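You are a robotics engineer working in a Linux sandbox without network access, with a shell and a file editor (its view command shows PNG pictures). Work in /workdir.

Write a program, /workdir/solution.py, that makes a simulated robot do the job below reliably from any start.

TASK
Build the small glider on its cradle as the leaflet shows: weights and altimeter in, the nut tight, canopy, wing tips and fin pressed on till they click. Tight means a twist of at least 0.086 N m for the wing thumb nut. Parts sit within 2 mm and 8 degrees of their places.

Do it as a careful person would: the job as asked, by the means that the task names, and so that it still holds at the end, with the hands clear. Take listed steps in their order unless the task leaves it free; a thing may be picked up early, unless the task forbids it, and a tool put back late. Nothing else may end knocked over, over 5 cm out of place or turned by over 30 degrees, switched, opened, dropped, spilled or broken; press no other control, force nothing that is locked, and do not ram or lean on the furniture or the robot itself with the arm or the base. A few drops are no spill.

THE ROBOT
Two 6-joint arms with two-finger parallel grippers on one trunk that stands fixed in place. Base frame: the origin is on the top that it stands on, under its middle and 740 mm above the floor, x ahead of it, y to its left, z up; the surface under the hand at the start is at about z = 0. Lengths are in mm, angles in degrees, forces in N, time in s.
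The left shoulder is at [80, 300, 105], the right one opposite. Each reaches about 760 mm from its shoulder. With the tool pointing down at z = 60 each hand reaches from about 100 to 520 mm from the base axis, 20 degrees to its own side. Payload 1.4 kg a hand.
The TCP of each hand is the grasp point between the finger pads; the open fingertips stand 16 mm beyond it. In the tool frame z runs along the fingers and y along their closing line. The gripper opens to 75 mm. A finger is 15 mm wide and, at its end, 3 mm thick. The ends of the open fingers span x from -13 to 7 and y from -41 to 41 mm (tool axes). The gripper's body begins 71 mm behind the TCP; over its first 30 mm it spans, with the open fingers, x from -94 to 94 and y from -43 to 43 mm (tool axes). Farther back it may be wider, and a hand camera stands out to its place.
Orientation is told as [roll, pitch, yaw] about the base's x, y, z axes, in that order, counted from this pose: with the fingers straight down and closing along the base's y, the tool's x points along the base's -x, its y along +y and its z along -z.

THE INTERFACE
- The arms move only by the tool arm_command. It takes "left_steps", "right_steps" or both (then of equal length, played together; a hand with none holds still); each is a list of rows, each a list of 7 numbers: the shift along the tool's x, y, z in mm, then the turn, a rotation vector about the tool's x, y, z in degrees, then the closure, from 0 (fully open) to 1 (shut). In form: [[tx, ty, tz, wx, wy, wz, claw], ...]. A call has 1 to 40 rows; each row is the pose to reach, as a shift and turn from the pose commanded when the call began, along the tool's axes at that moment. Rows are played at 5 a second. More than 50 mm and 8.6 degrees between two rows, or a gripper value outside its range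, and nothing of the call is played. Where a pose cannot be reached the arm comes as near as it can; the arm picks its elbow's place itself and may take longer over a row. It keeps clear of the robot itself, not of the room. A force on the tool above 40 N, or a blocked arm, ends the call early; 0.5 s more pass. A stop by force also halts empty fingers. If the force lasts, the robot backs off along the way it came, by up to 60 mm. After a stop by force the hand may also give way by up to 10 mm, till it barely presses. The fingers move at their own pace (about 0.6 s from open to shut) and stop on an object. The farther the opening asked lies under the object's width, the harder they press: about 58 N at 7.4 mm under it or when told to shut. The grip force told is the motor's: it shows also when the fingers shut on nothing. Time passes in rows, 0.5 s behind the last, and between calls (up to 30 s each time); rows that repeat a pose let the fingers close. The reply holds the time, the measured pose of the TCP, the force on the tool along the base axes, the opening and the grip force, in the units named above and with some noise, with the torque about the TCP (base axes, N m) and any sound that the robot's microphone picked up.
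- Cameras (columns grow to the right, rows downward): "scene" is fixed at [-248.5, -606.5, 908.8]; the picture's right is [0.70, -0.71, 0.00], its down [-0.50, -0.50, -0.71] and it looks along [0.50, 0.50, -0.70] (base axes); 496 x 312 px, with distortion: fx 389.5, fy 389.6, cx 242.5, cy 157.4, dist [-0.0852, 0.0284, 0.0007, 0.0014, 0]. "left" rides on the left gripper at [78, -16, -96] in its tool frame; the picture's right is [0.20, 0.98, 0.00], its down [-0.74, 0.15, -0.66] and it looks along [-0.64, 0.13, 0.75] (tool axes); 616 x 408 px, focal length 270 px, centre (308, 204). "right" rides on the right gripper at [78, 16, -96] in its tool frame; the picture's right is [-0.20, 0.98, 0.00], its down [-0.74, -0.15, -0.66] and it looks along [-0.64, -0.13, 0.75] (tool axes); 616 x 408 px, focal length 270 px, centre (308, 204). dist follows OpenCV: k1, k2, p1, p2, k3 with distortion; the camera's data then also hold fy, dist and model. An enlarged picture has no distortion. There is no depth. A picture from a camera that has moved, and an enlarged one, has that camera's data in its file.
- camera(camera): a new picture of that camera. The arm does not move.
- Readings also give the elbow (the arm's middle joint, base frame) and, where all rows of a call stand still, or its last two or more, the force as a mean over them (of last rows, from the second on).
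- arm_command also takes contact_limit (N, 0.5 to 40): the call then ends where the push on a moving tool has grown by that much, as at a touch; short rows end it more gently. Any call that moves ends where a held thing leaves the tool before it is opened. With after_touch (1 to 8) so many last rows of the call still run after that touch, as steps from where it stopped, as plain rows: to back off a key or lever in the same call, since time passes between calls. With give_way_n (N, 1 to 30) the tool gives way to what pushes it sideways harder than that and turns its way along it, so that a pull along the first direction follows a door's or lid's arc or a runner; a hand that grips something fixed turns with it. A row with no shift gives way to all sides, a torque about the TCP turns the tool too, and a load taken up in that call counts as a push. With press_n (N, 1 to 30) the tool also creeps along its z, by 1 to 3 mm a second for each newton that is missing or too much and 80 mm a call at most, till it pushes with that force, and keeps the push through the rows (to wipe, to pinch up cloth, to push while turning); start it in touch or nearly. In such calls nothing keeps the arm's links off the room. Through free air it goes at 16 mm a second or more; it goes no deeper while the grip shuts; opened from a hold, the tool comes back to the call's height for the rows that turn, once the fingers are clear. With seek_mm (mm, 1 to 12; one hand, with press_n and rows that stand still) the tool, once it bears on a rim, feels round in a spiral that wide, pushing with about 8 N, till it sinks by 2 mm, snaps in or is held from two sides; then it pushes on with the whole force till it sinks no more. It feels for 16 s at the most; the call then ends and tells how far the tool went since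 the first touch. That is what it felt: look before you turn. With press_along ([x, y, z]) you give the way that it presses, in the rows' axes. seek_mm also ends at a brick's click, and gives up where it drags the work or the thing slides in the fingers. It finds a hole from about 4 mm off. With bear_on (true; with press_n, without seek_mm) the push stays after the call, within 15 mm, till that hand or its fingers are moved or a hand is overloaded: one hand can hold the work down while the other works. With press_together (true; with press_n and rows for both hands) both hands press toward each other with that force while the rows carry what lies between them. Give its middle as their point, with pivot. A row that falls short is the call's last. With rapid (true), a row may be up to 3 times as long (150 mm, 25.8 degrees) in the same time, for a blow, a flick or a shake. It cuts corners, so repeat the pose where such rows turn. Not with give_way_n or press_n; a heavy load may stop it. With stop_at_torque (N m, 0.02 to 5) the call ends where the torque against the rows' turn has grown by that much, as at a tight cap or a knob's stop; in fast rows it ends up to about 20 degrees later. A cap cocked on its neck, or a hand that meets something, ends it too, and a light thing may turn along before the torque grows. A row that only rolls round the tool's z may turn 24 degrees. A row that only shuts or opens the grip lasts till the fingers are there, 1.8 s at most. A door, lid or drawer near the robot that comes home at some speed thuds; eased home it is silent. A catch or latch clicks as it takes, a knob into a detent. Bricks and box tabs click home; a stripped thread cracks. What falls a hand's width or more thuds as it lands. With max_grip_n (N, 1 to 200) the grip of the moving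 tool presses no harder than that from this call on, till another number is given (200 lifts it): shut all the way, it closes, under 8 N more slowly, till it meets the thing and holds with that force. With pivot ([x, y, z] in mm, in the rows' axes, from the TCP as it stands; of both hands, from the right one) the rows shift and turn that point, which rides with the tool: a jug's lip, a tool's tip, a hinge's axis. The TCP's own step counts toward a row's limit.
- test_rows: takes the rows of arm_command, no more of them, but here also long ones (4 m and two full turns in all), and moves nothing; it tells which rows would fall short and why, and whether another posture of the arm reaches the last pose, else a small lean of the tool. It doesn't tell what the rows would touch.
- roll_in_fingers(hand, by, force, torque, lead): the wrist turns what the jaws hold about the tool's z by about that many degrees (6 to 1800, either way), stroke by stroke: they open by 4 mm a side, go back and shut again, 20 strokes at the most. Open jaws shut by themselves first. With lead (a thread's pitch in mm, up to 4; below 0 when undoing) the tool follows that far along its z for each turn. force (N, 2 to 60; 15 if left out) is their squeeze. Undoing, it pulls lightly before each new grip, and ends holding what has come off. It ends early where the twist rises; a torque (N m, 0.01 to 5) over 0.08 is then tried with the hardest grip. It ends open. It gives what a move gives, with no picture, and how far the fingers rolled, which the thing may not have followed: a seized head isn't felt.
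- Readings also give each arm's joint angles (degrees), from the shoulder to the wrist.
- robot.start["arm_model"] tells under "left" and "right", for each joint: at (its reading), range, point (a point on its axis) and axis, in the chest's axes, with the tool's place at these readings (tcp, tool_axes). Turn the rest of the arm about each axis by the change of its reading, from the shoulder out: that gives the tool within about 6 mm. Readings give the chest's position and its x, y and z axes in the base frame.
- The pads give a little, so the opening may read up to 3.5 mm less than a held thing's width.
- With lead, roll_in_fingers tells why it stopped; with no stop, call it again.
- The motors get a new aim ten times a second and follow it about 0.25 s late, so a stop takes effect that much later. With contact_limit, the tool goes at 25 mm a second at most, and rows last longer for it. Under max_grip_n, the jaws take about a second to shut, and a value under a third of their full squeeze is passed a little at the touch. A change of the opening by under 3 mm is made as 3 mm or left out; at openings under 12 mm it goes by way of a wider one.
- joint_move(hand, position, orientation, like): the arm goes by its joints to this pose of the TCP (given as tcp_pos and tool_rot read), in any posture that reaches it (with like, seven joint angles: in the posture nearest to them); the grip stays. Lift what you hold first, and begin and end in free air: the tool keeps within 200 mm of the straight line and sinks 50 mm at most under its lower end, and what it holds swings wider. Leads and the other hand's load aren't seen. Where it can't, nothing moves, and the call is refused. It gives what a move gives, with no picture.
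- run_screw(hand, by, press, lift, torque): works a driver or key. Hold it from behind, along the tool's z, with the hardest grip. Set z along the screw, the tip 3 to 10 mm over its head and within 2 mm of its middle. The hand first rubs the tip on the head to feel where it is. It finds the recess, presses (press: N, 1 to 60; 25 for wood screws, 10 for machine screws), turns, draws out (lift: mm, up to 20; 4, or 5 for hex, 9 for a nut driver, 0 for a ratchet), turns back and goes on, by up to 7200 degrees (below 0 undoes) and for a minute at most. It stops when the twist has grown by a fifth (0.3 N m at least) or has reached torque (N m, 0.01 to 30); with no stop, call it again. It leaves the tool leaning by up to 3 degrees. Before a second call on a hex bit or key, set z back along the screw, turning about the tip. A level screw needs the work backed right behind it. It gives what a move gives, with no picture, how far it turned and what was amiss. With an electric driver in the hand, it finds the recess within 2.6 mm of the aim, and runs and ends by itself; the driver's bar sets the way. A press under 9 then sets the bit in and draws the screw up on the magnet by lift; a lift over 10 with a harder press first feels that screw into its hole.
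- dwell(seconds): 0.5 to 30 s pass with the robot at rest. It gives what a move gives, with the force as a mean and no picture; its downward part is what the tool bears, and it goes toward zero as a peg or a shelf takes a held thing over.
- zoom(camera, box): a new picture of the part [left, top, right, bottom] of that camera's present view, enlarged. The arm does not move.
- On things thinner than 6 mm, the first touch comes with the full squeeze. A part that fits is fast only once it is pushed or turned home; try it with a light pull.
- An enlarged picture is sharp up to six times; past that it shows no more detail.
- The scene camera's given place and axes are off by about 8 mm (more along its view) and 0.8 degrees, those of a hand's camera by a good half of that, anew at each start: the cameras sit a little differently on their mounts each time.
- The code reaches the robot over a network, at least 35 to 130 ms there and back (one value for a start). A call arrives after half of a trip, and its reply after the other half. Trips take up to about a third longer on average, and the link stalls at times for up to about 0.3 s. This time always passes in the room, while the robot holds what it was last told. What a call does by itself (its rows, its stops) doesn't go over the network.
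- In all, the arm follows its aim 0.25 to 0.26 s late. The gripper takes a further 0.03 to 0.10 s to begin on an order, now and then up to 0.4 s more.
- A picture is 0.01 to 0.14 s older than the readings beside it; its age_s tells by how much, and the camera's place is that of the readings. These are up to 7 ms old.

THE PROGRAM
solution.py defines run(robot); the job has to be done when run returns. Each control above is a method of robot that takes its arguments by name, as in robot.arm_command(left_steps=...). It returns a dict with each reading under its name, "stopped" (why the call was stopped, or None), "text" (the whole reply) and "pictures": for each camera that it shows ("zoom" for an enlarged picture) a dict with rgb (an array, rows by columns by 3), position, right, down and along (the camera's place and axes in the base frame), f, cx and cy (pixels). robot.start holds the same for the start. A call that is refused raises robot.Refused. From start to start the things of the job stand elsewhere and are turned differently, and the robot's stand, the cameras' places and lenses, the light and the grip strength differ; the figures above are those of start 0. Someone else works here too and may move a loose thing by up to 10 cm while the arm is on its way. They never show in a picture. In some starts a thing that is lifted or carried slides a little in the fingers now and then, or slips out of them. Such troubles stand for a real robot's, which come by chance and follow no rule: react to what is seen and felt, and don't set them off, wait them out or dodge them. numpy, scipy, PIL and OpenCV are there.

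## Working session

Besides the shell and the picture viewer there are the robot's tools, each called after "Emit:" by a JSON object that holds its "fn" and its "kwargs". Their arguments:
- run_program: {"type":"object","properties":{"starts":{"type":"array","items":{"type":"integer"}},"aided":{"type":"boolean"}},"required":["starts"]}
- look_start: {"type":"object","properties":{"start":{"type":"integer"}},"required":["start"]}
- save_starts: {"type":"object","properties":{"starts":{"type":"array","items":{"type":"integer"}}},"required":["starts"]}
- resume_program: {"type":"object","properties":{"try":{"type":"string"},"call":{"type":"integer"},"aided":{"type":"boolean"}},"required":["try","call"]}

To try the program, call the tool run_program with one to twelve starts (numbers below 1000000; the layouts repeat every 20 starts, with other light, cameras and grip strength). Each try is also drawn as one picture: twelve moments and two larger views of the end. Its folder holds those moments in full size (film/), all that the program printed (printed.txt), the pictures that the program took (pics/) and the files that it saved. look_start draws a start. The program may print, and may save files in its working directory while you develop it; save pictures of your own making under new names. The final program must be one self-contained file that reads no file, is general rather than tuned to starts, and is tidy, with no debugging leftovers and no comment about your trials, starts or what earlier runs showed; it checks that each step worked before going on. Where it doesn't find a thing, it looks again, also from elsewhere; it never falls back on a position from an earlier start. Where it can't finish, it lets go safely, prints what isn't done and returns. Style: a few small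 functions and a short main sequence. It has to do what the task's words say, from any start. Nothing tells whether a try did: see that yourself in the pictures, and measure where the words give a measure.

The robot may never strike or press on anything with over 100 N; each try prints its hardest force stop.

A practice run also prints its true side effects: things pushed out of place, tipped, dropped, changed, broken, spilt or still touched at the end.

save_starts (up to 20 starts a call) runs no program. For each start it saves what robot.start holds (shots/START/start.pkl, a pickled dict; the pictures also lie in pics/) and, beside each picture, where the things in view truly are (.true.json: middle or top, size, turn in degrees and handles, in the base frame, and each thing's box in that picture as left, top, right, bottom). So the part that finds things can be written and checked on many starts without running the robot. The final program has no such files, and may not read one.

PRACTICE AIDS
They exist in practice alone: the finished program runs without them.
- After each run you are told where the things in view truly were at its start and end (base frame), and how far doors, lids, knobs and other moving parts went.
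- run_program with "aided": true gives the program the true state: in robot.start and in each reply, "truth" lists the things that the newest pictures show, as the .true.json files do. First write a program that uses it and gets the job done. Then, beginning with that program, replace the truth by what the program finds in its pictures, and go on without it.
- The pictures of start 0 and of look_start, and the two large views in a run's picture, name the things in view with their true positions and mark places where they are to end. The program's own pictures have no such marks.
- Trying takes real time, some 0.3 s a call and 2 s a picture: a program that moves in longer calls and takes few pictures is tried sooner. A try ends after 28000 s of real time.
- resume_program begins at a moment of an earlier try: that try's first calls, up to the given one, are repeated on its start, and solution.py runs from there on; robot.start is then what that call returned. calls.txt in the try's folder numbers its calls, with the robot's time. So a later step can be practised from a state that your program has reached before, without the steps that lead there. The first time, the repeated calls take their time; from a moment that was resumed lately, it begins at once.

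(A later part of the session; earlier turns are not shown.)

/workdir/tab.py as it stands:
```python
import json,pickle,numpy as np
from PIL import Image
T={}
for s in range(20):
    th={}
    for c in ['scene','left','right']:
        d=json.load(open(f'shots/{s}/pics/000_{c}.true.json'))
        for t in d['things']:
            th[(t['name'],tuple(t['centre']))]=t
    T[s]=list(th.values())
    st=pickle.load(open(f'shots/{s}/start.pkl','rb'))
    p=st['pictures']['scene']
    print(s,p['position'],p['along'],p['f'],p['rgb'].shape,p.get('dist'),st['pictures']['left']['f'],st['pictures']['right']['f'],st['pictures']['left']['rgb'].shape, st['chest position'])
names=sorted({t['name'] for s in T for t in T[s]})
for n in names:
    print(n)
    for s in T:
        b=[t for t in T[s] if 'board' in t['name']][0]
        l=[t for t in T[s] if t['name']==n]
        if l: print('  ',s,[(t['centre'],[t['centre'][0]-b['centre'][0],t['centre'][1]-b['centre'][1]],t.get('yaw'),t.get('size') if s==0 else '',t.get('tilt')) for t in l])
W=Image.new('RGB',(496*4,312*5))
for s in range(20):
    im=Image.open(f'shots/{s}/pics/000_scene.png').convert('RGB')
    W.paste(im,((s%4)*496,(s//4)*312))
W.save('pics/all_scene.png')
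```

View /workdir/pics/all_scene.png

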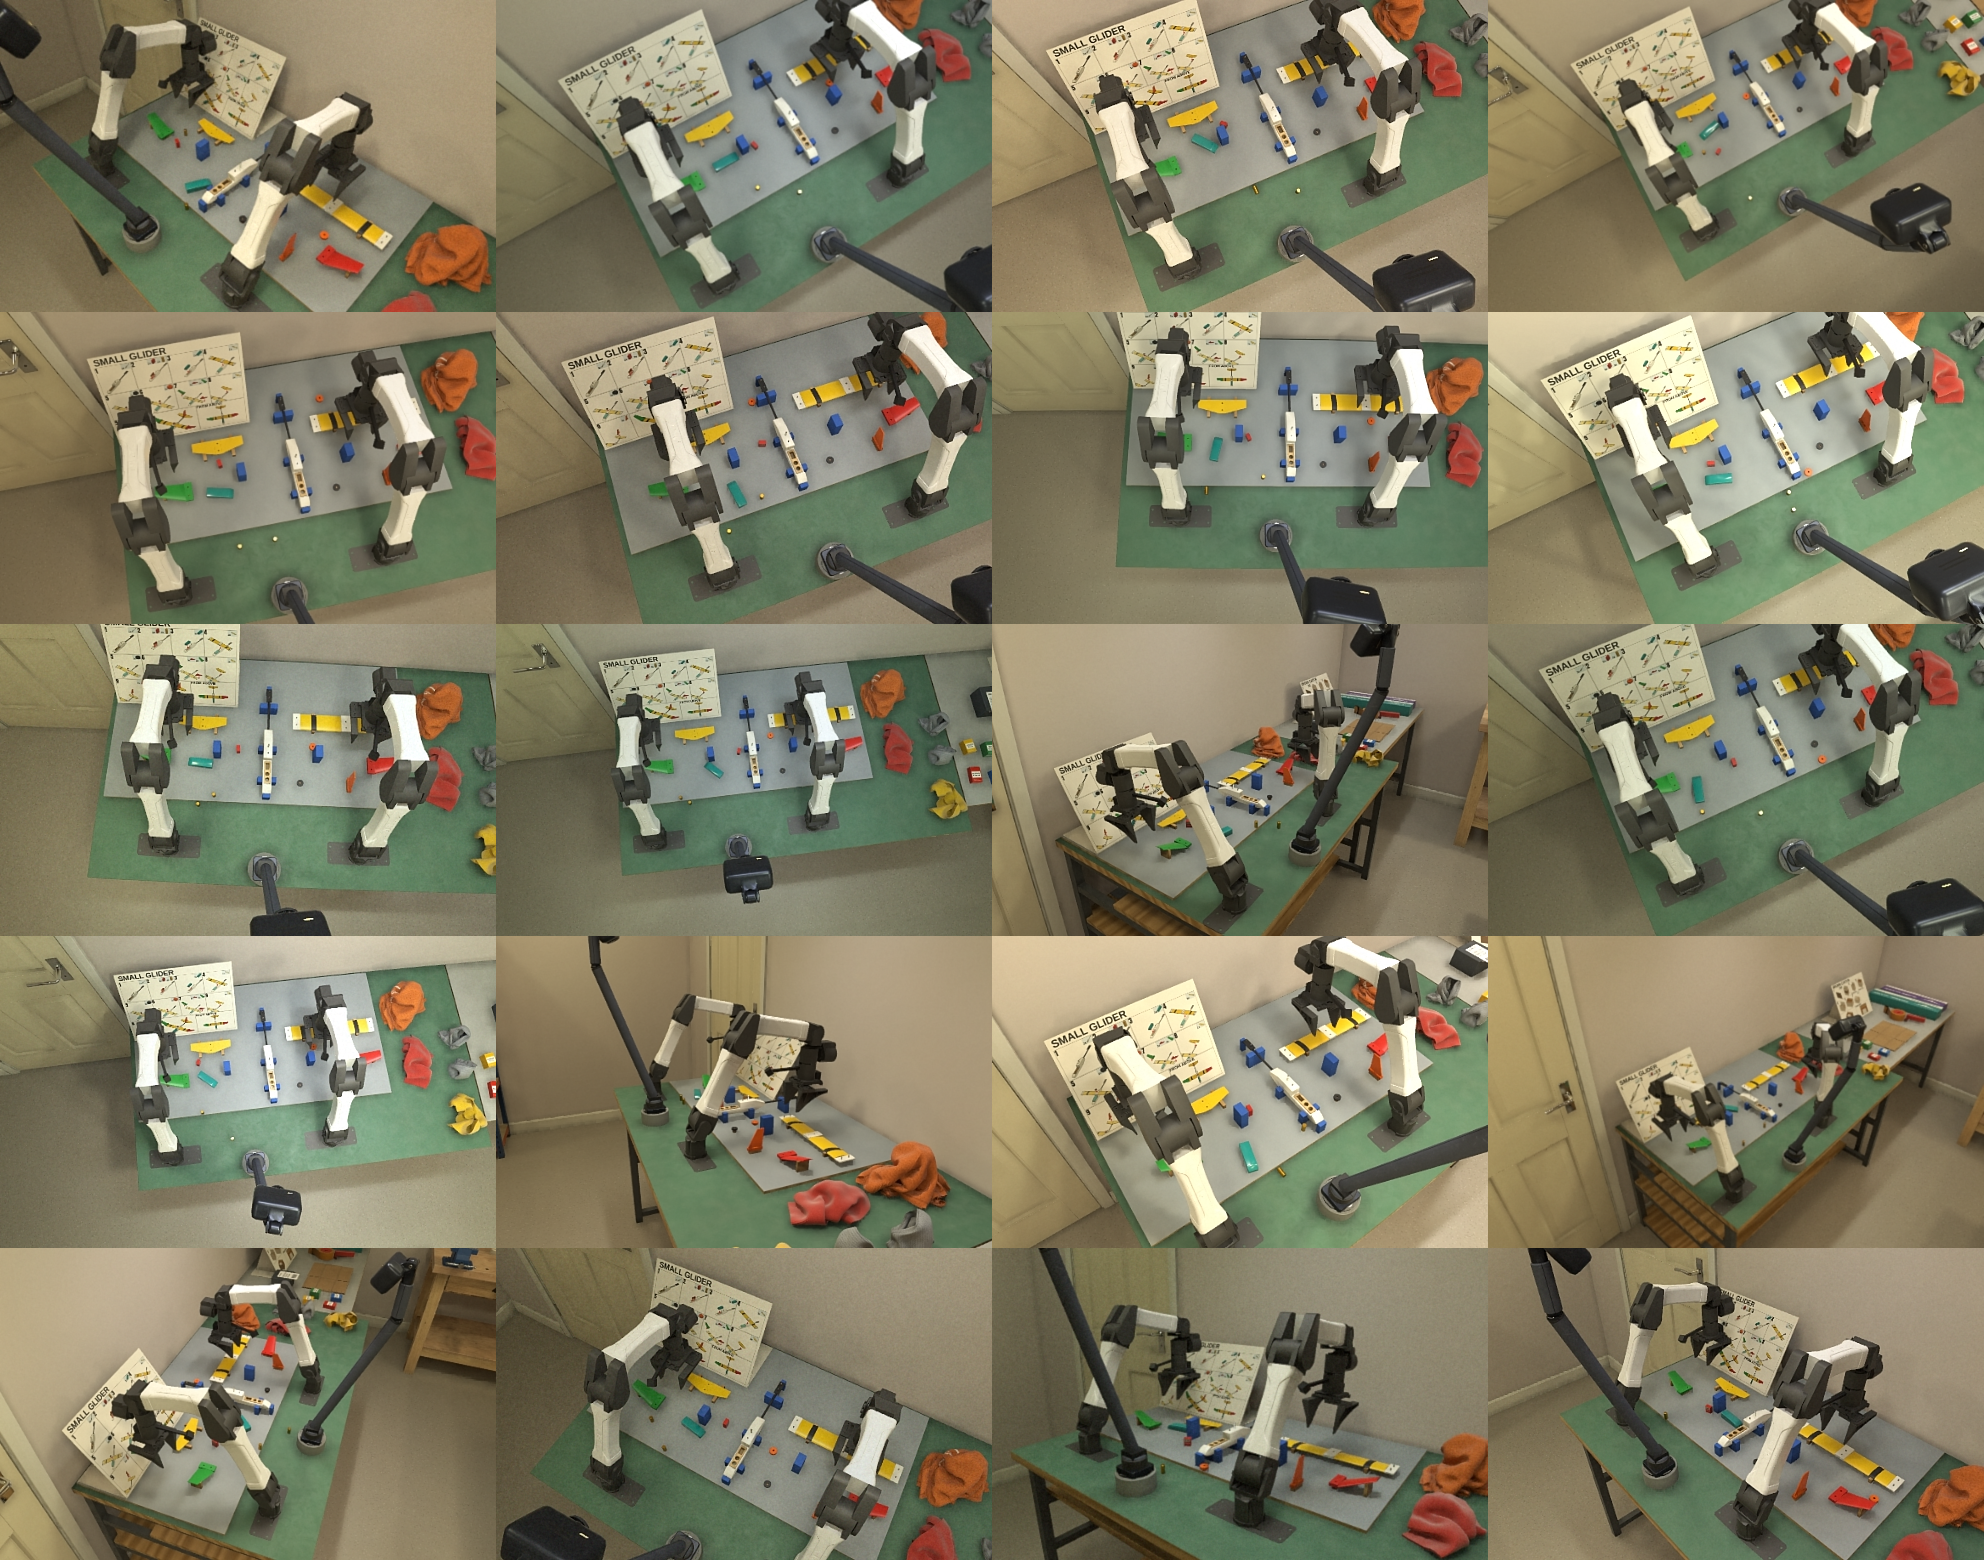

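```bash
cd /workdir; cat > solution.py <<'E'
import numpy as np, pickle
from PIL import Image
from scipy.spatial.transform import Rotation as Rot
def run(robot):
    def save(r,name):
        for c,p in r['pictures'].items():
            Image.fromarray(p['rgb']).save(f'{name}_{c}.png')
            print(name,c,p['rgb'].shape,p['f'])
        pickle.dump(r,open(name+'.pkl','wb'))
    print(robot.start.get('truth'))
    r=robot.joint_move(hand='left',position=[330,450,220],orientation=[0,0,30]); print(r['text'])
    r=robot.zoom(camera='scene',box=[135,5,280,145]); save(r,'leaf'); print(r['text'])
    r=robot.zoom(camera='scene',box=[195,125,305,245]); save(r,'fus')
    r=robot.joint_move(hand='left',position=[470,315,240],orientation=[0,-25,0]); print(r['text'])
    r=robot.camera(camera='left'); save(r,'l1');print(r['text'])
    r=robot.zoom(camera='left',box=[100,0,516,276]); save(r,'l1z')
    r=robot.arm_command(left_steps=[[0,0,-10,0,0,0,0]]); print(r['text'], r.keys(), r['pictures'].keys())
E
```

```text
(no output)
```

Emit:
{"fn": "run_program", "kwargs": {"starts": [17], "aided": true}}

```text
start 17: the program crashed; ended at 0 s after 1 calls; force stops 0; side effects: none; picture: runs/003_start17/film.png
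truly, at the start (base frame, mm): brass nose weight middle [222.0, 218.0, 22.0], turned 75.0 degrees; brass nose weight middle [285.0, 312.0, 22.0], turned -66.0 degrees; altimeter middle [390.0, 96.0, 22.0], turned 92.0 degrees; yellow wing middle [493.0, -265.0, 29.0], turned -90.0 degrees; black wing washer middle [278.0, -110.0, 22.0], turned -90.0 degrees; tailplane middle [473.0, 220.0, 25.0], turned -90.0 degrees; teal canopy middle [328.0, 180.0, 20.0], turned -9.0 degrees; wing thumb nut middle [381.0, -77.0, 16.0], turned 149.0 degrees; green wing tip middle [348.0, 372.0, 38.0], turned -90.0 degrees; red wing tip middle [348.0, -387.0, 38.0], turned -90.0 degrees; orange fin middle [281.0, -270.0, 53.0], turned -90.0 degrees; small glider leaflet middle [639.0, 315.0, 142.0], turned -90.0 degrees; glider rigging board middle [473.0, 30.0, 37.0], turned -90.0 degrees; white fuselage middle [413.0, 0.0, 65.0], turned -90.0 degrees; red terry cloth middle [327.0, -597.0, 20.0], its own corners [[317.0, -571.0, 3.0], [431.0, -572.0, 3.0], [440.0, -600.0, 3.0], [245.0, -530.0, 3.0]], 26% lying open; orange t-shirt middle [572.0, -590.0, 35.0], its own corners (two of the hem, then the upper outer ends) [[491.0, -585.0, 2.0], [567.0, -567.0, 1.0], [588.0, -688.0, 1.0], [511.0, -517.0, 3.0]], the middle of its top edge [664.0, -643.0, 2.0], 17% lying open
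truly, at the end (base frame, mm): brass nose weight middle [222.0, 218.0, 22.0], turned 75.0 degrees; brass nose weight middle [285.0, 312.0, 22.0], turned -66.0 degrees; altimeter middle [390.0, 96.0, 22.0], turned 92.0 degrees; yellow wing middle [493.0, -265.0, 29.0], turned -90.0 degrees; black wing washer middle [278.0, -110.0, 22.0], turned -90.0 degrees; tailplane middle [473.0, 220.0, 25.0], turned -90.0 degrees; teal canopy middle [328.0, 180.0, 20.0], turned -9.0 degrees; wing thumb nut middle [381.0, -77.0, 16.0], turned 149.0 degrees; green wing tip middle [348.0, 372.0, 38.0], turned -90.0 degrees; red wing tip middle [348.0, -387.0, 38.0], turned -90.0 degrees; orange fin middle [281.0, -270.0, 53.0], turned -90.0 degrees; small glider leaflet middle [639.0, 315.0, 142.0], turned -90.0 degrees; glider rigging board middle [473.0, 30.0, 37.0], turned -90.0 degrees; white fuselage middle [413.0, 0.0, 65.0], turned -90.0 degrees; red terry cloth middle [327.0, -597.0, 20.0], its own corners [[317.0, -571.0, 3.0], [431.0, -572.0, 3.0], [440.0, -600.0, 3.0], [245.0, -530.0, 3.0]], 26% lying open; orange t-shirt middle [572.0, -590.0, 35.0], its own corners (two of the hem, then the upper outer ends) [[491.0, -585.0, 2.0], [567.0, -567.0, 1.0], [588.0, -688.0, 1.0], [511.0, -517.0, 3.0]], the middle of its top edge [664.0, -643.0, 2.0], 17% lying open
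73.0, 220.0, 25.0], 'size': [160.0, 48.0, 3.0], 'yaw': -90.0, 'tilt': 0, 'foot_top_z': [23.0, 26.0]}, {'name': 'teal canopy', 'centre': [328.0, 180.0, 20.0], 'size': [28.0, 81.0, 22.0], 'yaw': -9.0, 'tilt': 0, 'foot_top_z': [9.0, 31.0]}, {'name': 'wing thumb nut', 'centre': [381.0, -77.0, 16.0], 'size': [24.0, 24.0, 13.0], 'yaw': 149.0, 'tilt': 0, 'foot_top_z': [9.0, 22.0]}, {'name': 'green wing tip', 'centre': [348.0, 372.0, 38.0], 'size': [106.0, 56.0, 38.0], 'yaw': -90.0, 'tilt': 0, 'foot_top_z': [19.0, 57.0]}, {'name': 'red wing tip', 'centre': [348.0, -387.0, 38.0], 'size': [106.0, 56.0, 38.0], 'yaw': -90.0, 'tilt': 0, 'foot_top_z': [19.0, 57.0]}, {'name': 'orange fin', 'centre': [281.0, -270.0, 53.0], 'size': [13.0, 53.0, 68.0], 'yaw': -90.0, 'tilt': 0, 'foot_top_z': [19.0, 87.0]}, {'name': 'small glider leaflet', 'centre': [639.0, 315.0, 142.0], 'size': [420.0, 193.0, 265.0], 'yaw': -90.0, 'tilt': 0, 'foot_top_z': [9.0, 274.0]}, {'name': 'glider rigging board', 'centre': [473.0, 30.0, 37.0], 'size': [1000.0, 530.0, 74.0], 'yaw': -90.0, 'tilt': 0, 'foot_top_z': [0.0, 74.0]}, {'name': 'white fuselage', 'centre': [413.0, 0.0, 65.0], 'size': [28.0, 360.0, 61.0], 'yaw': -90.0, 'tilt': 0, 'foot_top_z': [34.0, 95.0]}, {'name': 'red terry cloth', 'centre': [327.0, -597.0, 20.0], 'corners': [[207.0, -610.0, 8.0], [385.0, -649.0, 3.0], [431.0, -572.0, 3.0], [245.0, -530.0, 3.0]], 'top_z': 60.0, 'own_corners': [[317.0, -571.0, 3.0], [431.0, -572.0, 3.0], [440.0, -600.0, 3.0], [245.0, -530.0, 3.0]], 'lies_open': 0.26}, {'name': 'orange t-shirt', 'centre': [572.0, -590.0, 35.0], 'corners': [[463.0, -522.0, 4.0], [544.0, -690.0, 6.0], [674.0, -653.0, 7.0], [610.0, -505.0, 10.0]], 'top_z': 128.0, 'own_corners': [[491.0, -585.0, 2.0], [567.0, -567.0, 1.0], [588.0, -688.0, 1.0], [511.0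, -517.0, 3.0]], 'lies_open': 0.17, 'neck': [664.0, -643.0, 2.0]}]
Traceback (most recent call last):
  File "solution.py", line 11, in run
    r=robot.joint_move(hand='left',position=[330,450,220],orientation=[0,0,30]); print(r['text'])
Refused: it found no way there; nothing moved
```

```bash
cd /workdir; cat > kin.py <<'E'
import numpy as np, pickle
from scipy.spatial.transform import Rotation as Rot
from scipy.optimize import least_squares
R0=np.diag([-1.,1,-1])
def rpy(r,p,y): return Rot.from_euler('xyz',[r,p,y],degrees=True).as_matrix()@R0
class Kin:
    def __init__(s,start,side):
        m=start['arm_model'][side]; s.m=m
        s.off=np.array(start['chest position'])
        s.idx=[0,1,3,4,5,6]
        s.at=np.array(m['at'])[s.idx]; s.rng=np.array(m['range'])[s.idx]
        s.pt=np.array(m['point'])[s.idx]+s.off; s.ax=np.array(m['axis'])[s.idx]; s.ax/=np.linalg.norm(s.ax,axis=1)[:,None]
        s.p=np.array(m['tcp'])+s.off; s.R=Rot.from_matrix(np.array(m['tool_axes']).T).as_matrix()
    def fk(s,q):
        p,R=s.p,s.R
        Rs=Rot.from_rotvec(s.ax*np.radians(q-s.at)[:,None]).as_matrix()
        for i in range(5,-1,-1):
            p=Rs[i]@(p-s.pt[i])+s.pt[i]; R=Rs[i]@R
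        return p,R
    def ik(s,p,R,q0=None):
        def f(q):
            a,B=s.fk(q); return np.r_[a-p,200*Rot.from_matrix(B@R.T).as_rotvec()]
        r=least_squares(f,s.at if q0 is None else q0,bounds=s.rng.T)
        return r.x,np.linalg.norm(r.fun)
if __name__=='__main__':
    st=pickle.load(open('shots/0/start.pkl','rb'))
    k=Kin(st,'right')
    for pitch in (0,-15,-30):
      print('pitch',pitch)
      for r in (100,150,200,250,300,350,400,450,500,550,600,650):
        ok=[z for z in range(10,400,10) if k.ik(np.array([60+r,-300,z]),rpy(0,pitch,0))[1]<0.5]
        print(r,(min(ok),max(ok)) if ok else None, k.ik(np.array([60+r,-300,80]),rpy(0,pitch,0))[0].round())
E
python3 kin.py
```

```text
pitch 0
100 (10, 150) [ -0. -29. 136.  73.  90.  -0.]
150 (10, 170) [ -0. -17. 129.  68.  90.  -0.]
200 (10, 170) [ -0.  -5. 120.  65.  90.  -0.]
250 (10, 170) [ -0.   6. 109.  65.  90.  -0.]
300 (10, 160) [-0. 16. 96. 68. 90. -0.]
350 (10, 140) [-0. 28. 80. 72. 90. -0.]
400 (10, 110) [-0. 41. 60. 80. 90. -0.]
450 (10, 50) [-0. 55. 35. 88. 90. -0.]
500 None [-0. 62. 22. 88. 90.  0.]
550 None [-0. 67. 14. 85. 90.  0.]
600 None [-0. 68. 14. 77. 90.  0.]
650 None [-0. 70. 14. 69. 90.  0.]
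pitch -15
100 (10, 180) [ -0. -46. 142.  69.  90.  -0.]
150 (10, 210) [ -0. -33. 137.  60.  90.  -0.]
200 (10, 230) [ -0. -20. 131.  54.  90.  -0.]
250 (10, 230) [ -0.  -8. 122.  51.  90.  -0.]
300 (10, 230) [ -0.   3. 111.  51.  90.  -0.]
350 (10, 220) [-0. 13. 99. 52. 90. -0.]
400 (10, 200) [-0. 24. 84. 56. 90. -0.]
450 (10, 160) [-0. 37. 65. 63. 90. -0.]
500 (10, 90) [-0. 56. 32. 77. 90. -0.]
550 None [-0. 66. 14. 80. 90.  0.]
600 None [-0. 68. 14. 71. 90.  0.]
650 None [-0. 70. 14. 63. 90.  0.]
pitch -30
100 (10, 220) [ -0. -64. 147.  67.  90.  -0.]
150 (10, 260) [ -0. -50. 146.  54.  90.  -0.]
200 (10, 290) [ -0. -36. 142.  44.  90.  -0.]
250 (10, 300) [ -0. -23. 135.  37.  90.  -0.]
300 (10, 300) [ -0. -11. 127.  34.  90.  -0.]
350 (10, 300) [ -0.   1. 117.  33.  90.  -0.]
400 (10, 280) [ -0.  11. 105.  34.  90.  -0.]
450 (10, 250) [-0. 22. 91. 37. 90. -0.]
500 (10, 200) [-0. 34. 74. 43. 90. -0.]
550 (10, 130) [-0. 48. 49. 53. 90.  0.]
600 (10, 10) [-0. 68. 14. 66. 90.  0.]
650 None [-0. 70. 14. 57. 90.  0.]
```

```bash
cd /workdir; cat > solution.py <<'E'
import numpy as np, pickle
from PIL import Image
from scipy.spatial.transform import Rotation as Rot
def run(robot):
    def save(r,name):
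        for c,p in r['pictures'].items():
            Image.fromarray(p['rgb']).save(f'{name}_{c}.png')
            print(name,c,p['rgb'].shape,p['f'])
        pickle.dump(r,open(name+'.pkl','wb'))
    r=robot.joint_move(hand='left',position=[250,500,200],orientation=[0,-20,45]); print(r['text'])
    r=robot.zoom(camera='scene',box=[135,5,280,145]); save(r,'leaf'); print(r['text'])
    r=robot.zoom(camera='scene',box=[195,125,305,245]); save(r,'fus')
    r=robot.joint_move(hand='left',position=[420,315,290],orientation=[0,-45,0]); print(r['text'])
    r=robot.camera(camera='left'); save(r,'l1');print(r['text'])
    r=robot.zoom(camera='left',box=[100,0,516,276]); save(r,'l1z')
    r=robot.arm_command(left_steps=[[0,0,-10,0,0,0,0]]); print(r['text'], r.keys(), r['pictures'].keys())
E
```

```text
(no output)
```

Emit:
{"fn": "run_program", "kwargs": {"starts": [17]}}

```text
start 17: the program ran to its end; ended at 4 s after 7 calls; force stops 0; side effects: none; picture: runs/004_start17/film.png
truly, at the start (base frame, mm): brass nose weight middle [222.0, 218.0, 22.0], turned 75.0 degrees; brass nose weight middle [285.0, 312.0, 22.0], turned -66.0 degrees; altimeter middle [390.0, 96.0, 22.0], turned 92.0 degrees; yellow wing middle [493.0, -265.0, 29.0], turned -90.0 degrees; black wing washer middle [278.0, -110.0, 22.0], turned -90.0 degrees; tailplane middle [473.0, 220.0, 25.0], turned -90.0 degrees; teal canopy middle [328.0, 180.0, 20.0], turned -9.0 degrees; wing thumb nut middle [381.0, -77.0, 16.0], turned 149.0 degrees; green wing tip middle [348.0, 372.0, 38.0], turned -90.0 degrees; red wing tip middle [348.0, -387.0, 38.0], turned -90.0 degrees; orange fin middle [281.0, -270.0, 53.0], turned -90.0 degrees; small glider leaflet middle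 [639.0, 315.0, 142.0], turned -90.0 degrees; glider rigging board middle [473.0, 30.0, 37.0], turned -90.0 degrees; white fuselage middle [413.0, 0.0, 65.0], turned -90.0 degrees; red terry cloth middle [327.0, -597.0, 20.0], its own corners [[317.0, -571.0, 3.0], [431.0, -572.0, 3.0], [440.0, -600.0, 3.0], [245.0, -530.0, 3.0]], 26% lying open; orange t-shirt middle [572.0, -590.0, 35.0], its own corners (two of the hem, then the upper outer ends) [[491.0, -585.0, 2.0], [567.0, -567.0, 1.0], [588.0, -688.0, 1.0], [511.0, -517.0, 3.0]], the middle of its top edge [664.0, -643.0, 2.0], 17% lying open
truly, at the end (base frame, mm): brass nose weight middle [222.0, 218.0, 22.0], turned 75.0 degrees; brass nose weight middle [285.0, 312.0, 22.0], turned -66.0 degrees; altimeter middle [390.0, 96.0, 22.0], turned 92.0 degrees; yellow wing middle [493.0, -265.0, 29.0], turned -90.0 degrees; black wing washer middle [278.0, -110.0, 22.0], turned -90.0 degrees; tailplane middle [473.0, 220.0, 25.0], turned -90.0 degrees; teal canopy middle [328.0, 180.0, 20.0], turned -9.0 degrees; wing thumb nut middle [381.0, -77.0, 16.0], turned 149.0 degrees; green wing tip middle [348.0, 372.0, 38.0], turned -90.0 degrees; red wing tip middle [348.0, -387.0, 38.0], turned -90.0 degrees; orange fin middle [281.0, -270.0, 53.0], turned -90.0 degrees; small glider leaflet middle [639.0, 315.0, 142.0], turned -90.0 degrees; white fuselage middle [413.0, 0.0, 65.0], turned -90.0 degrees; red terry cloth middle [327.0, -597.0, 20.0], its own corners [[317.0, -571.0, 3.0], [431.0, -572.0, 3.0], [440.0, -600.0, 3.0], [245.0, -530.0, 3.0]], 26% lying open; glider rigging board middle [473.0, 30.0, 37.0], turned -90.0 degrees; orange t-shirt middle [572.0, -590.0, 35.0], its own corners (two of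 the hem, then the upper outer ends) [[491.0, -585.0, 2.0], [567.0, -567.0, 1.0], [588.0, -688.0, 1.0], [511.0, -517.0, 3.0]], the middle of its top edge [664.0, -643.0, 2.0], 17% lying open
ger_gap: 74.9
left_finger_force: 0.1
left_joint angles: [-46.2, -5.3, 0.0, 92.1, 73.1, 89.9, -1.0]
left_elbow: [57.0, 297.1, 368.0]
right_tcp_pos: [397.6, -295.3, 119.0]
right_tool_rot: [0.4, 1.7, -0.2]
right_force: [0.7, 0.5, -0.2]
right_moment: [-0.03, 0.01, 0.02]
right_finger_gap: 74.9
right_finger_force: 0.0
right_joint angles: [0.5, 26.3, 0.0, 73.8, 81.6, 89.5, 0.7]
right_elbow: [197.0, -299.0, 342.1]
chest position: [0.1, 0.0, 105.1]
chest axes: [[1.0, 0.0001, 0.0], [-0.0001, 1.0, 0.0], [0.0, 0.0, 1.0]]
leaf zoom (312, 496, 3) 847.4
2.18 times; it has an f, cx and cy of its own
fus zoom (312, 496, 3) 1006.4
clock: 2.8
left_tcp_pos: [417.5, 315.2, 287.6]
left_tool_rot: [-0.4, -44.4, 0.7]
left_force: [-3.0, 0.9, -3.2]
left_moment: [-0.02, 0.02, -0.02]
left_finger_gap: 74.9
left_finger_force: 0.0
left_joint angles: [-3.2, -4.3, 0.0, 79.2, 60.7, 87.9, -1.8]
left_elbow: [59.9, 300.0, 368.0]
right_tcp_pos: [397.6, -295.7, 119.0]
right_tool_rot: [0.4, 1.7, -0.3]
right_force: [-0.3, 0.1, 1.0]
right_moment: [-0.01, -0.01, -0.02]
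right_finger_gap: 74.9
right_finger_force: 0.0
right_joint angles: [0.4, 26.3, 0.0, 73.8, 81.6, 89.5, 0.7]
right_elbow: [197.0, -299.0, 342.1]
chest position: [0.1, 0.0, 105.1]
chest axes: [[1.0, 0.0, 0.0], [0.0, 1.0, 0.0], [0.0, 0.0, 1.0]]
l1 left (408, 616, 3) 270.0
taken
l1z zoom (408, 616, 3) 399.1
clock: 4.0
left_tcp_pos: [414.0, 314.8, 293.0]
left_tool_rot: [-0.4, -44.4, 0.7]
left_force: [-0.6, -0.9, -1.6]
left_moment: [0.02, -0.05, -0.02]
left_finger_gap: 74.9
left_finger_force: 0.0
left_joint angles: [-3.2, -4.3, 0.0, 77.8, 62.2, 87.8, -1.8]
left_elbow: [59.9, 300.0, 368.0]
right_tcp_pos: [397.6, -295.5, 119.0]
right_tool_rot: [0.4, 1.7, -0.3]
right_force: [0.5, -0.4, -0.4]
right_moment: [0.0, -0.02, 0.0]
right_finger_gap: 74.9
right_finger_force: 0.0
right_joint angles: [0.4, 26.3, 0.0, 73.8, 81.6, 89.5, 0.7]
right_elbow: [197.0, -299.0, 342.1]
left joints allow a turn about the tool's z of: [120.0, -120.0]
chest position: [0.1, 0.0, 105.1]
chest axes: [[1.0, 0.0, 0.0], [0.0, 1.0, 0.0], [0.0, 0.0, 1.0]] dict_keys(['stopped', 'text', 'clock', 'left_tcp_pos', 'left_tool_rot', 'left_force', 'left_moment', 'left_finger_gap', 'left_finger_force', 'left_joint angles', 'left_elbow', 'right_tcp_pos', 'right_tool_rot', 'right_force', 'right_moment', 'right_finger_gap', 'right_finger_force', 'right_joint angles', 'right_elbow', "left joints allow a turn about the tool's z of", 'chest position', 'chest axes', 'pictures']) dict_keys([])
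```

```bash
cd /workdir; ls -R runs/004_start17; cat runs/004_start17/calls.txt; head -20 runs/004_start17/printed.txt
```

```text
runs/004_start17:
calls.txt
film
film.png
fus.pkl
fus_zoom.png
l1.pkl
l1_left.png
l1z.pkl
l1z_zoom.png
leaf.pkl
leaf_zoom.png
pics
printed.txt
solution.py

runs/004_start17/film:
00_0s.png
01_0s.png
02_0s.png
03_0s.png
04_0s.png
05_0s.png
06_4s.png
07_4s.png
08_4s.png
09_4s.png
10_4s.png
11_4s.png

runs/004_start17/pics:
000_left.json
000_left.png
000_right.json
000_right.png
000_scene.json
000_scene.png
002_zoom.json
002_zoom.png
003_zoom.json
003_zoom.png
005_left.json
005_left.png
006_zoom.json
006_zoom.png
1 1.3 s joint_move
2 1.3 s zoom
3 1.5 s zoom
4 2.8 s joint_move
5 2.9 s camera
6 3.0 s zoom
7 4.0 s arm_command
clock: 1.3
left_tcp_pos: [251.8, 501.4, 200.7]
left_tool_rot: [0.3, -20.1, 45.1]
left_force: [1.7, 0.1, 0.3]
left_moment: [0.04, -0.03, 0.01]
left_finger_gap: 74.9
left_finger_force: 0.1
left_joint angles: [-46.2, -5.3, 0.0, 92.1, 73.1, 89.9, -1.0]
left_elbow: [57.0, 297.1, 368.0]
right_tcp_pos: [397.6, -295.3, 119.0]
right_tool_rot: [0.4, 1.7, -0.2]
right_force: [0.7, 0.5, -0.2]
right_moment: [-0.03, 0.01, 0.02]
right_finger_gap: 74.9
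right_finger_force: 0.0
right_joint angles: [0.5, 26.3, 0.0, 73.8, 81.6, 89.5, 0.7]
right_elbow: [197.0, -299.0, 342.1]
chest position: [0.1, 0.0, 105.1]
chest axes: [[1.0, 0.0001, 0.0], [-0.0001, 1.0, 0.0], [0.0, 0.0, 1.0]]
leaf zoom (312, 496, 3) 847.4
```

View /workdir/runs/004_start17/l1_left.png

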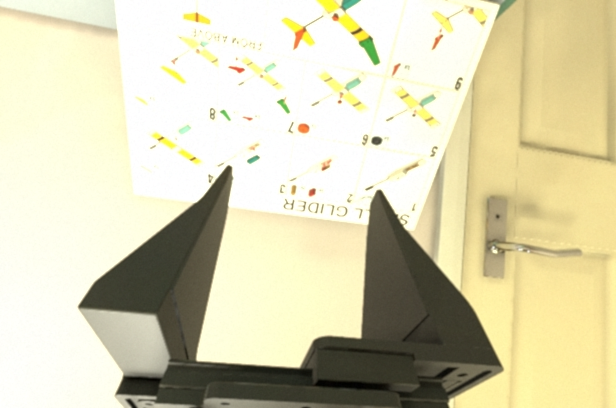

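View /workdir/runs/004_start17/leaf_zoom.png

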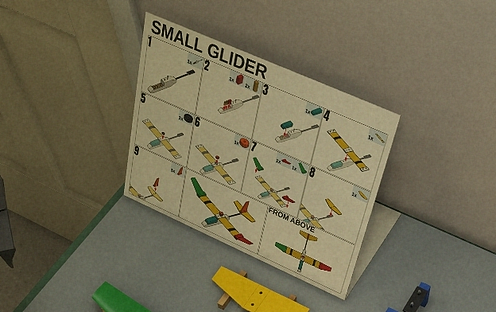

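View /workdir/runs/004_start17/fus_zoom.png

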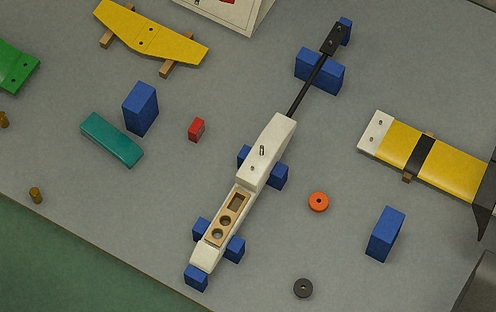

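```bash
cd /workdir; cat > solution.py <<'E'
import numpy as np, pickle
from PIL import Image
from scipy.spatial.transform import Rotation as Rot
def run(robot):
    def save(r,name):
        for c,p in r['pictures'].items():
            Image.fromarray(p['rgb']).save(f'{name}.png')
        pickle.dump(r,open(name+'.pkl','wb'))
    def zoomat(cam,pic,P,w,name):
        d=np.array(P)-pic['position']; z=d@pic['along']
        u=pic['cx']+pic['f']*(d@pic['right'])/z; v=pic['cy']+pic['f']*(d@pic['down'])/z
        H,W=pic['rgb'].shape[:2]
        hw=w/2*pic['f']/z; hh=hw*H/W
        b=[max(0,u-hw),max(0,v-hh),min(W,u+hw),min(H,v+hh)]
        try: save(robot.zoom(camera=cam,box=[int(x) for x in b]),name)
        except robot.Refused as e: print(name,e,b)
    r=robot.joint_move(hand='left',position=[250,500,200],orientation=[0,-20,45])
    pic=robot.start['pictures']['scene']
    for i,z in enumerate((215,135,55)):
        for j,y in enumerate((415,215)):
            zoomat('scene',pic,[543+z*0.36,y,z],230,f'leaf{i}{j}')
    r=robot.joint_move(hand='left',position=[400,315,250],orientation=[0,-50,0])
    r=robot.camera(camera='left'); save(r,'l1'); pic=r['pictures']['left']
    for i,z in enumerate((215,135,55)):
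        for j,y in enumerate((415,215)):
            zoomat('left',pic,[543+z*0.36,y,z],230,f'hleaf{i}{j}')
    r=robot.joint_move(hand='left',position=[300,100,160],orientation=[0,0,-45])
    r=robot.camera(camera='left'); save(r,'l2'); pic=r['pictures']['left']
    zoomat('left',pic,[300,0,65],130,'nose')
    zoomat('left',pic,[400,0,75],130,'mid')
    r=robot.joint_move(hand='left',position=[450,120,170],orientation=[0,-25,-30])
    r=robot.camera(camera='left'); save(r,'l3'); pic=r['pictures']['left']
    zoomat('left',pic,[565,0,75],130,'tail')
    r=robot.joint_move(hand='left',position=[330,372,160],orientation=[0,0,0])
    r=robot.camera(camera='left'); save(r,'l4'); pic=r['pictures']['left']
    r=robot.joint_move(hand='left',position=[250,372,160],orientation=[0,0,0])
    r=robot.camera(camera='left'); save(r,'l5'); pic=r['pictures']['left']
    zoomat('left',pic,[348,372,38],150,'green')
    r=robot.joint_move(hand='right',position=[220,-250,160],orientation=[0,0,0])
    r=robot.camera(camera='right'); save(r,'r1'); pic=r['pictures']['right']
    zoomat('right',pic,[281,-270,53],150,'fin')
    zoomat('right',pic,[278,-110,22],60,'washer')
    zoomat('right',pic,[348,-387,38],150,'red')
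    r=robot.joint_move(hand='right',position=[270,-160,140],orientation=[0,0,-80])
    r=robot.camera(camera='right'); save(r,'r2'); pic=r['pictures']['right']
    zoomat('right',pic,[281,-270,53],150,'fin2')
    zoomat('right',pic,[348,-387,38],150,'red2')
E
```

```text
(no output)
```

Emit:
{"fn": "run_program", "kwargs": {"starts": [5]}}

```text
start 5: the program ran to its end; ended at 17 s after 36 calls; force stops 0; side effects: none; picture: runs/005_start5/film.png
truly, at the start (base frame, mm): brass nose weight middle [240.0, 124.0, 22.0], turned 147.0 degrees; altimeter middle [396.0, 64.0, 22.0], turned 160.0 degrees; yellow wing middle [493.0, -265.0, 29.0], turned -90.0 degrees; black wing washer middle [278.0, -110.0, 22.0], turned -90.0 degrees; tailplane middle [473.0, 220.0, 25.0], turned -90.0 degrees; teal canopy middle [273.0, 189.0, 20.0], turned 98.0 degrees; wing thumb nut middle [543.0, 43.0, 16.0], turned 171.0 degrees; green wing tip middle [348.0, 372.0, 38.0], turned -90.0 degrees; red wing tip middle [348.0, -387.0, 38.0], turned -90.0 degrees; orange fin middle [281.0, -270.0, 53.0], turned -90.0 degrees; small glider leaflet middle [639.0, 315.0, 142.0], turned -90.0 degrees; glider rigging board middle [473.0, 30.0, 37.0], turned -90.0 degrees; white fuselage middle [413.0, 0.0, 65.0], turned -90.0 degrees; red terry cloth middle [327.0, -597.0, 20.0], its own corners [[317.0, -571.0, 3.0], [431.0, -572.0, 3.0], [440.0, -600.0, 3.0], [245.0, -530.0, 3.0]], 26% lying open; orange t-shirt middle [572.0, -590.0, 35.0], its own corners (two of the hem, then the upper outer ends) [[491.0, -585.0, 2.0], [567.0, -567.0, 1.0], [588.0, -688.0, 1.0], [511.0, -517.0, 3.0]], the middle of its top edge [664.0, -643.0, 2.0], 17% lying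 open
truly, at the end (base frame, mm): brass nose weight middle [240.0, 124.0, 22.0], turned 147.0 degrees; altimeter middle [396.0, 64.0, 22.0], turned 160.0 degrees; yellow wing middle [493.0, -265.0, 29.0], turned -90.0 degrees; black wing washer middle [278.0, -110.0, 22.0], turned -90.0 degrees; tailplane middle [473.0, 220.0, 25.0], turned -90.0 degrees; teal canopy middle [273.0, 189.0, 20.0], turned 98.0 degrees; wing thumb nut middle [543.0, 43.0, 16.0], turned 171.0 degrees; green wing tip middle [348.0, 372.0, 38.0], turned -90.0 degrees; red wing tip middle [348.0, -387.0, 38.0], turned -90.0 degrees; orange fin middle [281.0, -270.0, 53.0], turned -90.0 degrees; white fuselage middle [413.0, 0.0, 65.0], turned -90.0 degrees; glider rigging board middle [473.0, 30.0, 37.0], turned -90.0 degrees; small glider leaflet middle [639.0, 315.0, 142.0], turned -90.0 degrees
```

```bash
cd /workdir; cat > sheet.py <<'E'
import sys
from PIL import Image
def sheet(files,cols,out,rot=0,scale=1):
    ims=[Image.open(f).convert('RGB').rotate(rot) for f in files]
    ims=[i.resize((int(i.width*scale),int(i.height*scale)),Image.LANCZOS) for i in ims]
    w=max(i.width for i in ims);h=max(i.height for i in ims)
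    W=Image.new('RGB',(w*cols,h*((len(ims)+cols-1)//cols)))
    for k,i in enumerate(ims): W.paste(i,(k%cols*w,k//cols*h))
    W.save(out)
if __name__=='__main__':
    sheet(sys.argv[4:],int(sys.argv[1]),'pics/s.png',int(sys.argv[2]),float(sys.argv[3]))
E
python3 -c "
from sheet import *
import glob
d='runs/005_start5/'
sheet(sorted(glob.glob(d+'leaf??.png')),2,'pics/a.png',0,1.3)
sheet(sorted(glob.glob(d+'hleaf??.png')),2,'pics/b.png',180)
sheet([d+x+'.png' for x in 'nose mid tail green fin washer red fin2 red2'.split()],3,'pics/c.png',180)
"
```

```text
(no output)
```

View /workdir/pics/b.png

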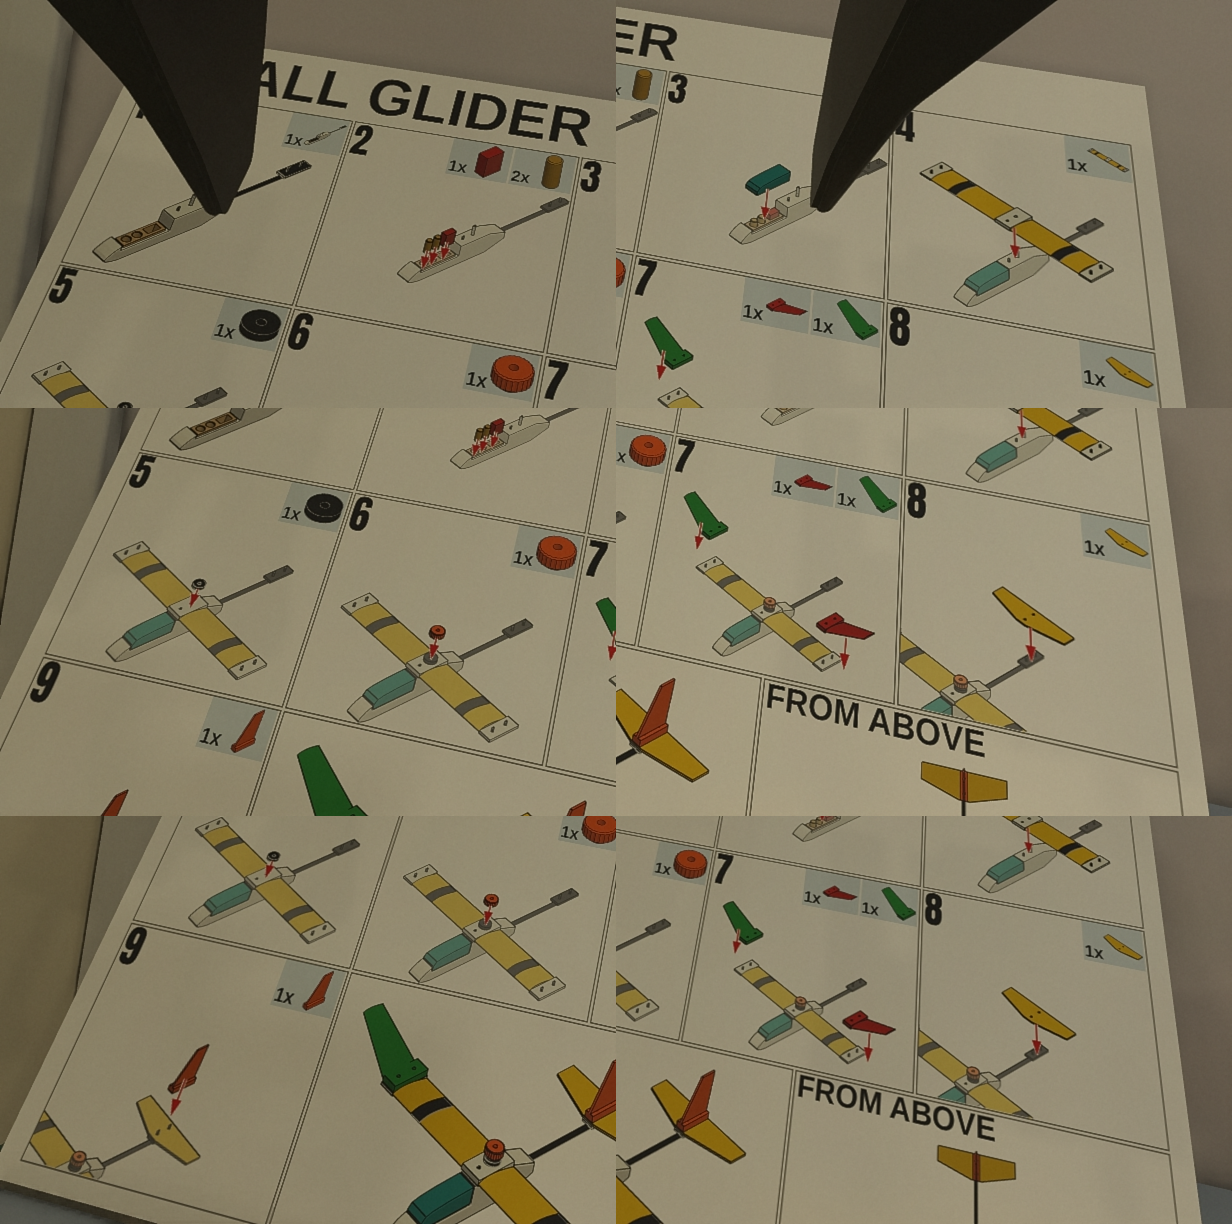

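View /workdir/pics/c.png

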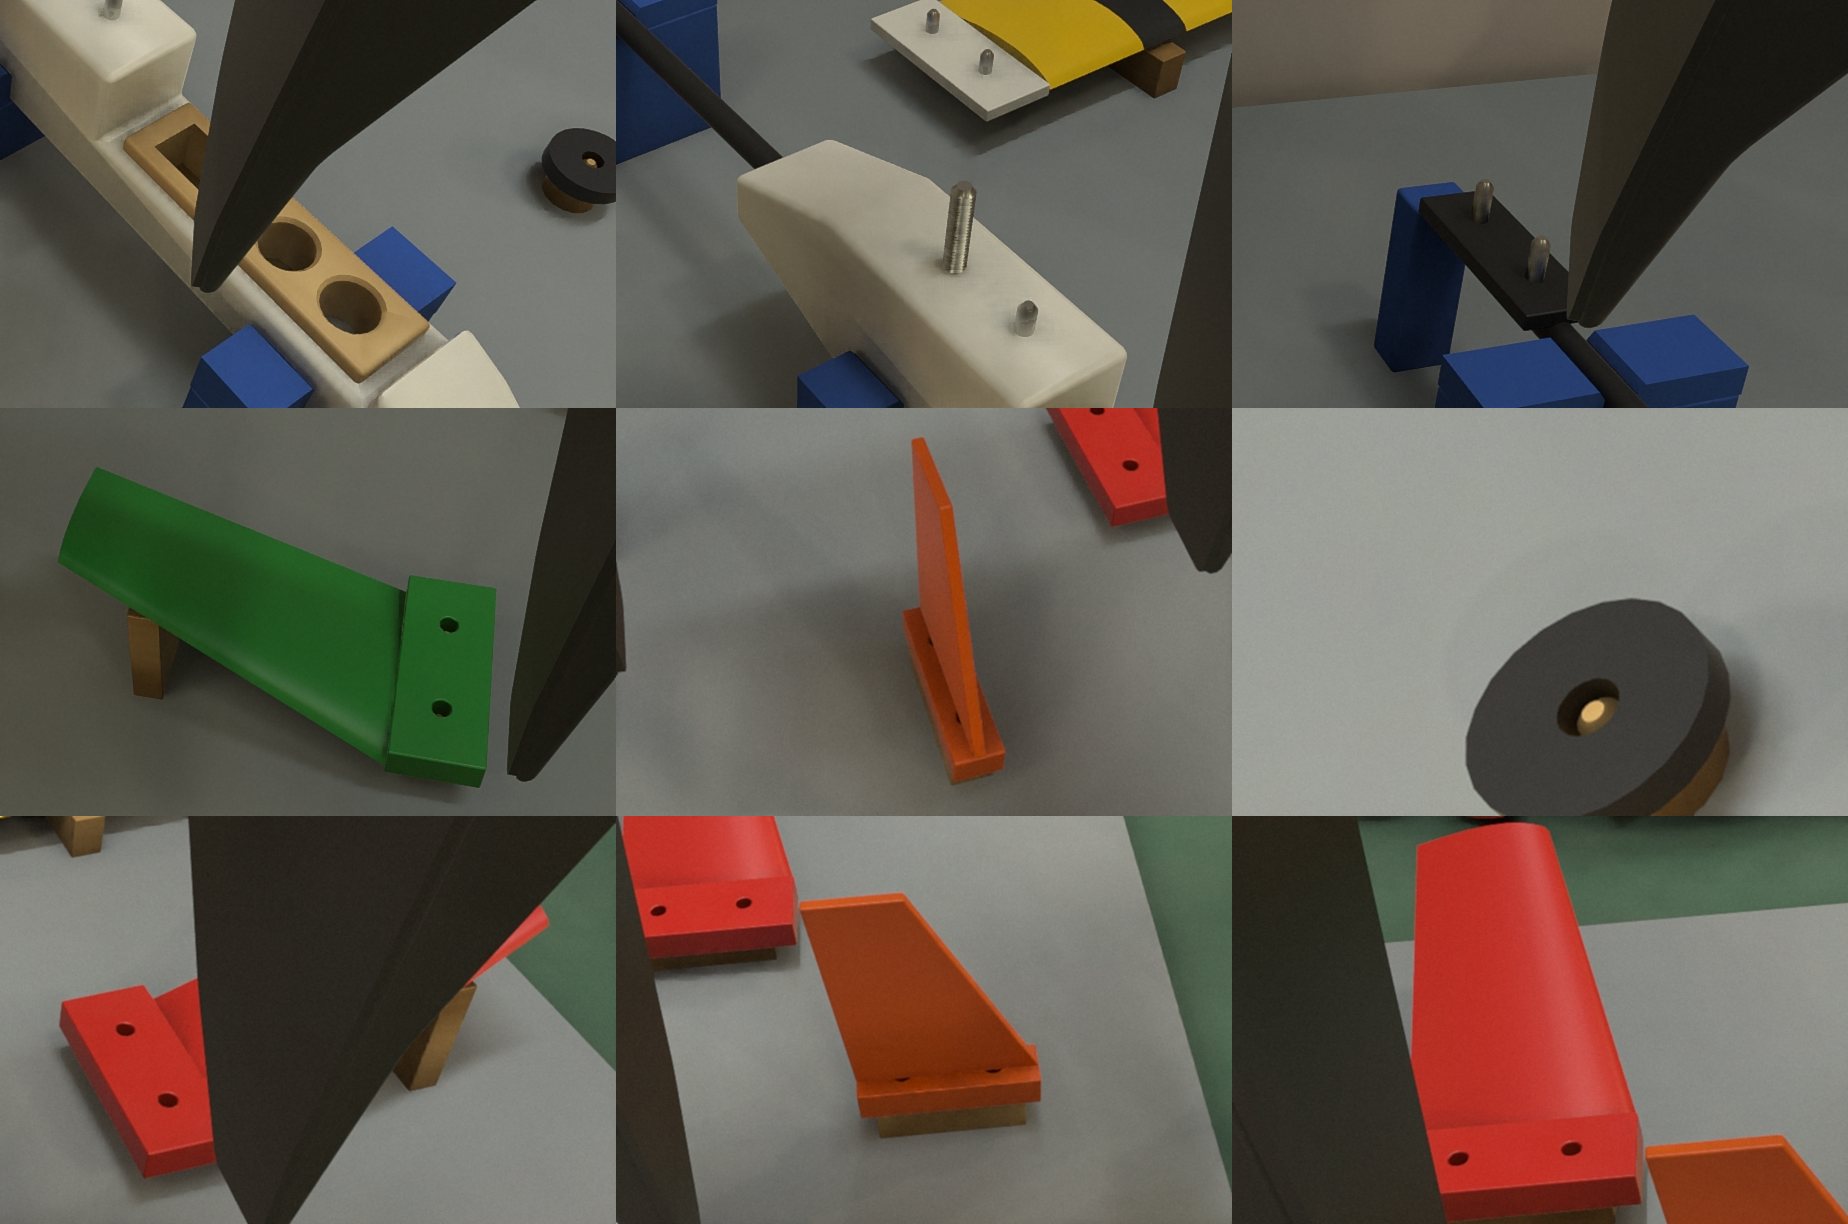

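```bash
cd /workdir; ls -l --time-style=full-iso runs/005_start5/*.pkl | awk '{print $7,$9}' | sort | sed -n '1p;5p;10p;$p'; python3 -c "
from sheet import *
sheet([f'shots/{s}/pics/000_{c}.png' for s in range(20) for c in (['left'] if s%2 else ['right'])],5,'pics/a.png',0,0.55)
"
```

```text
09:01:39.289179110 runs/005_start5/leaf00.pkl
09:01:40.987194801 runs/005_start5/leaf20.pkl
09:01:44.323204192 runs/005_start5/hleaf10.pkl
09:01:58.623961221 runs/005_start5/red2.pkl
```

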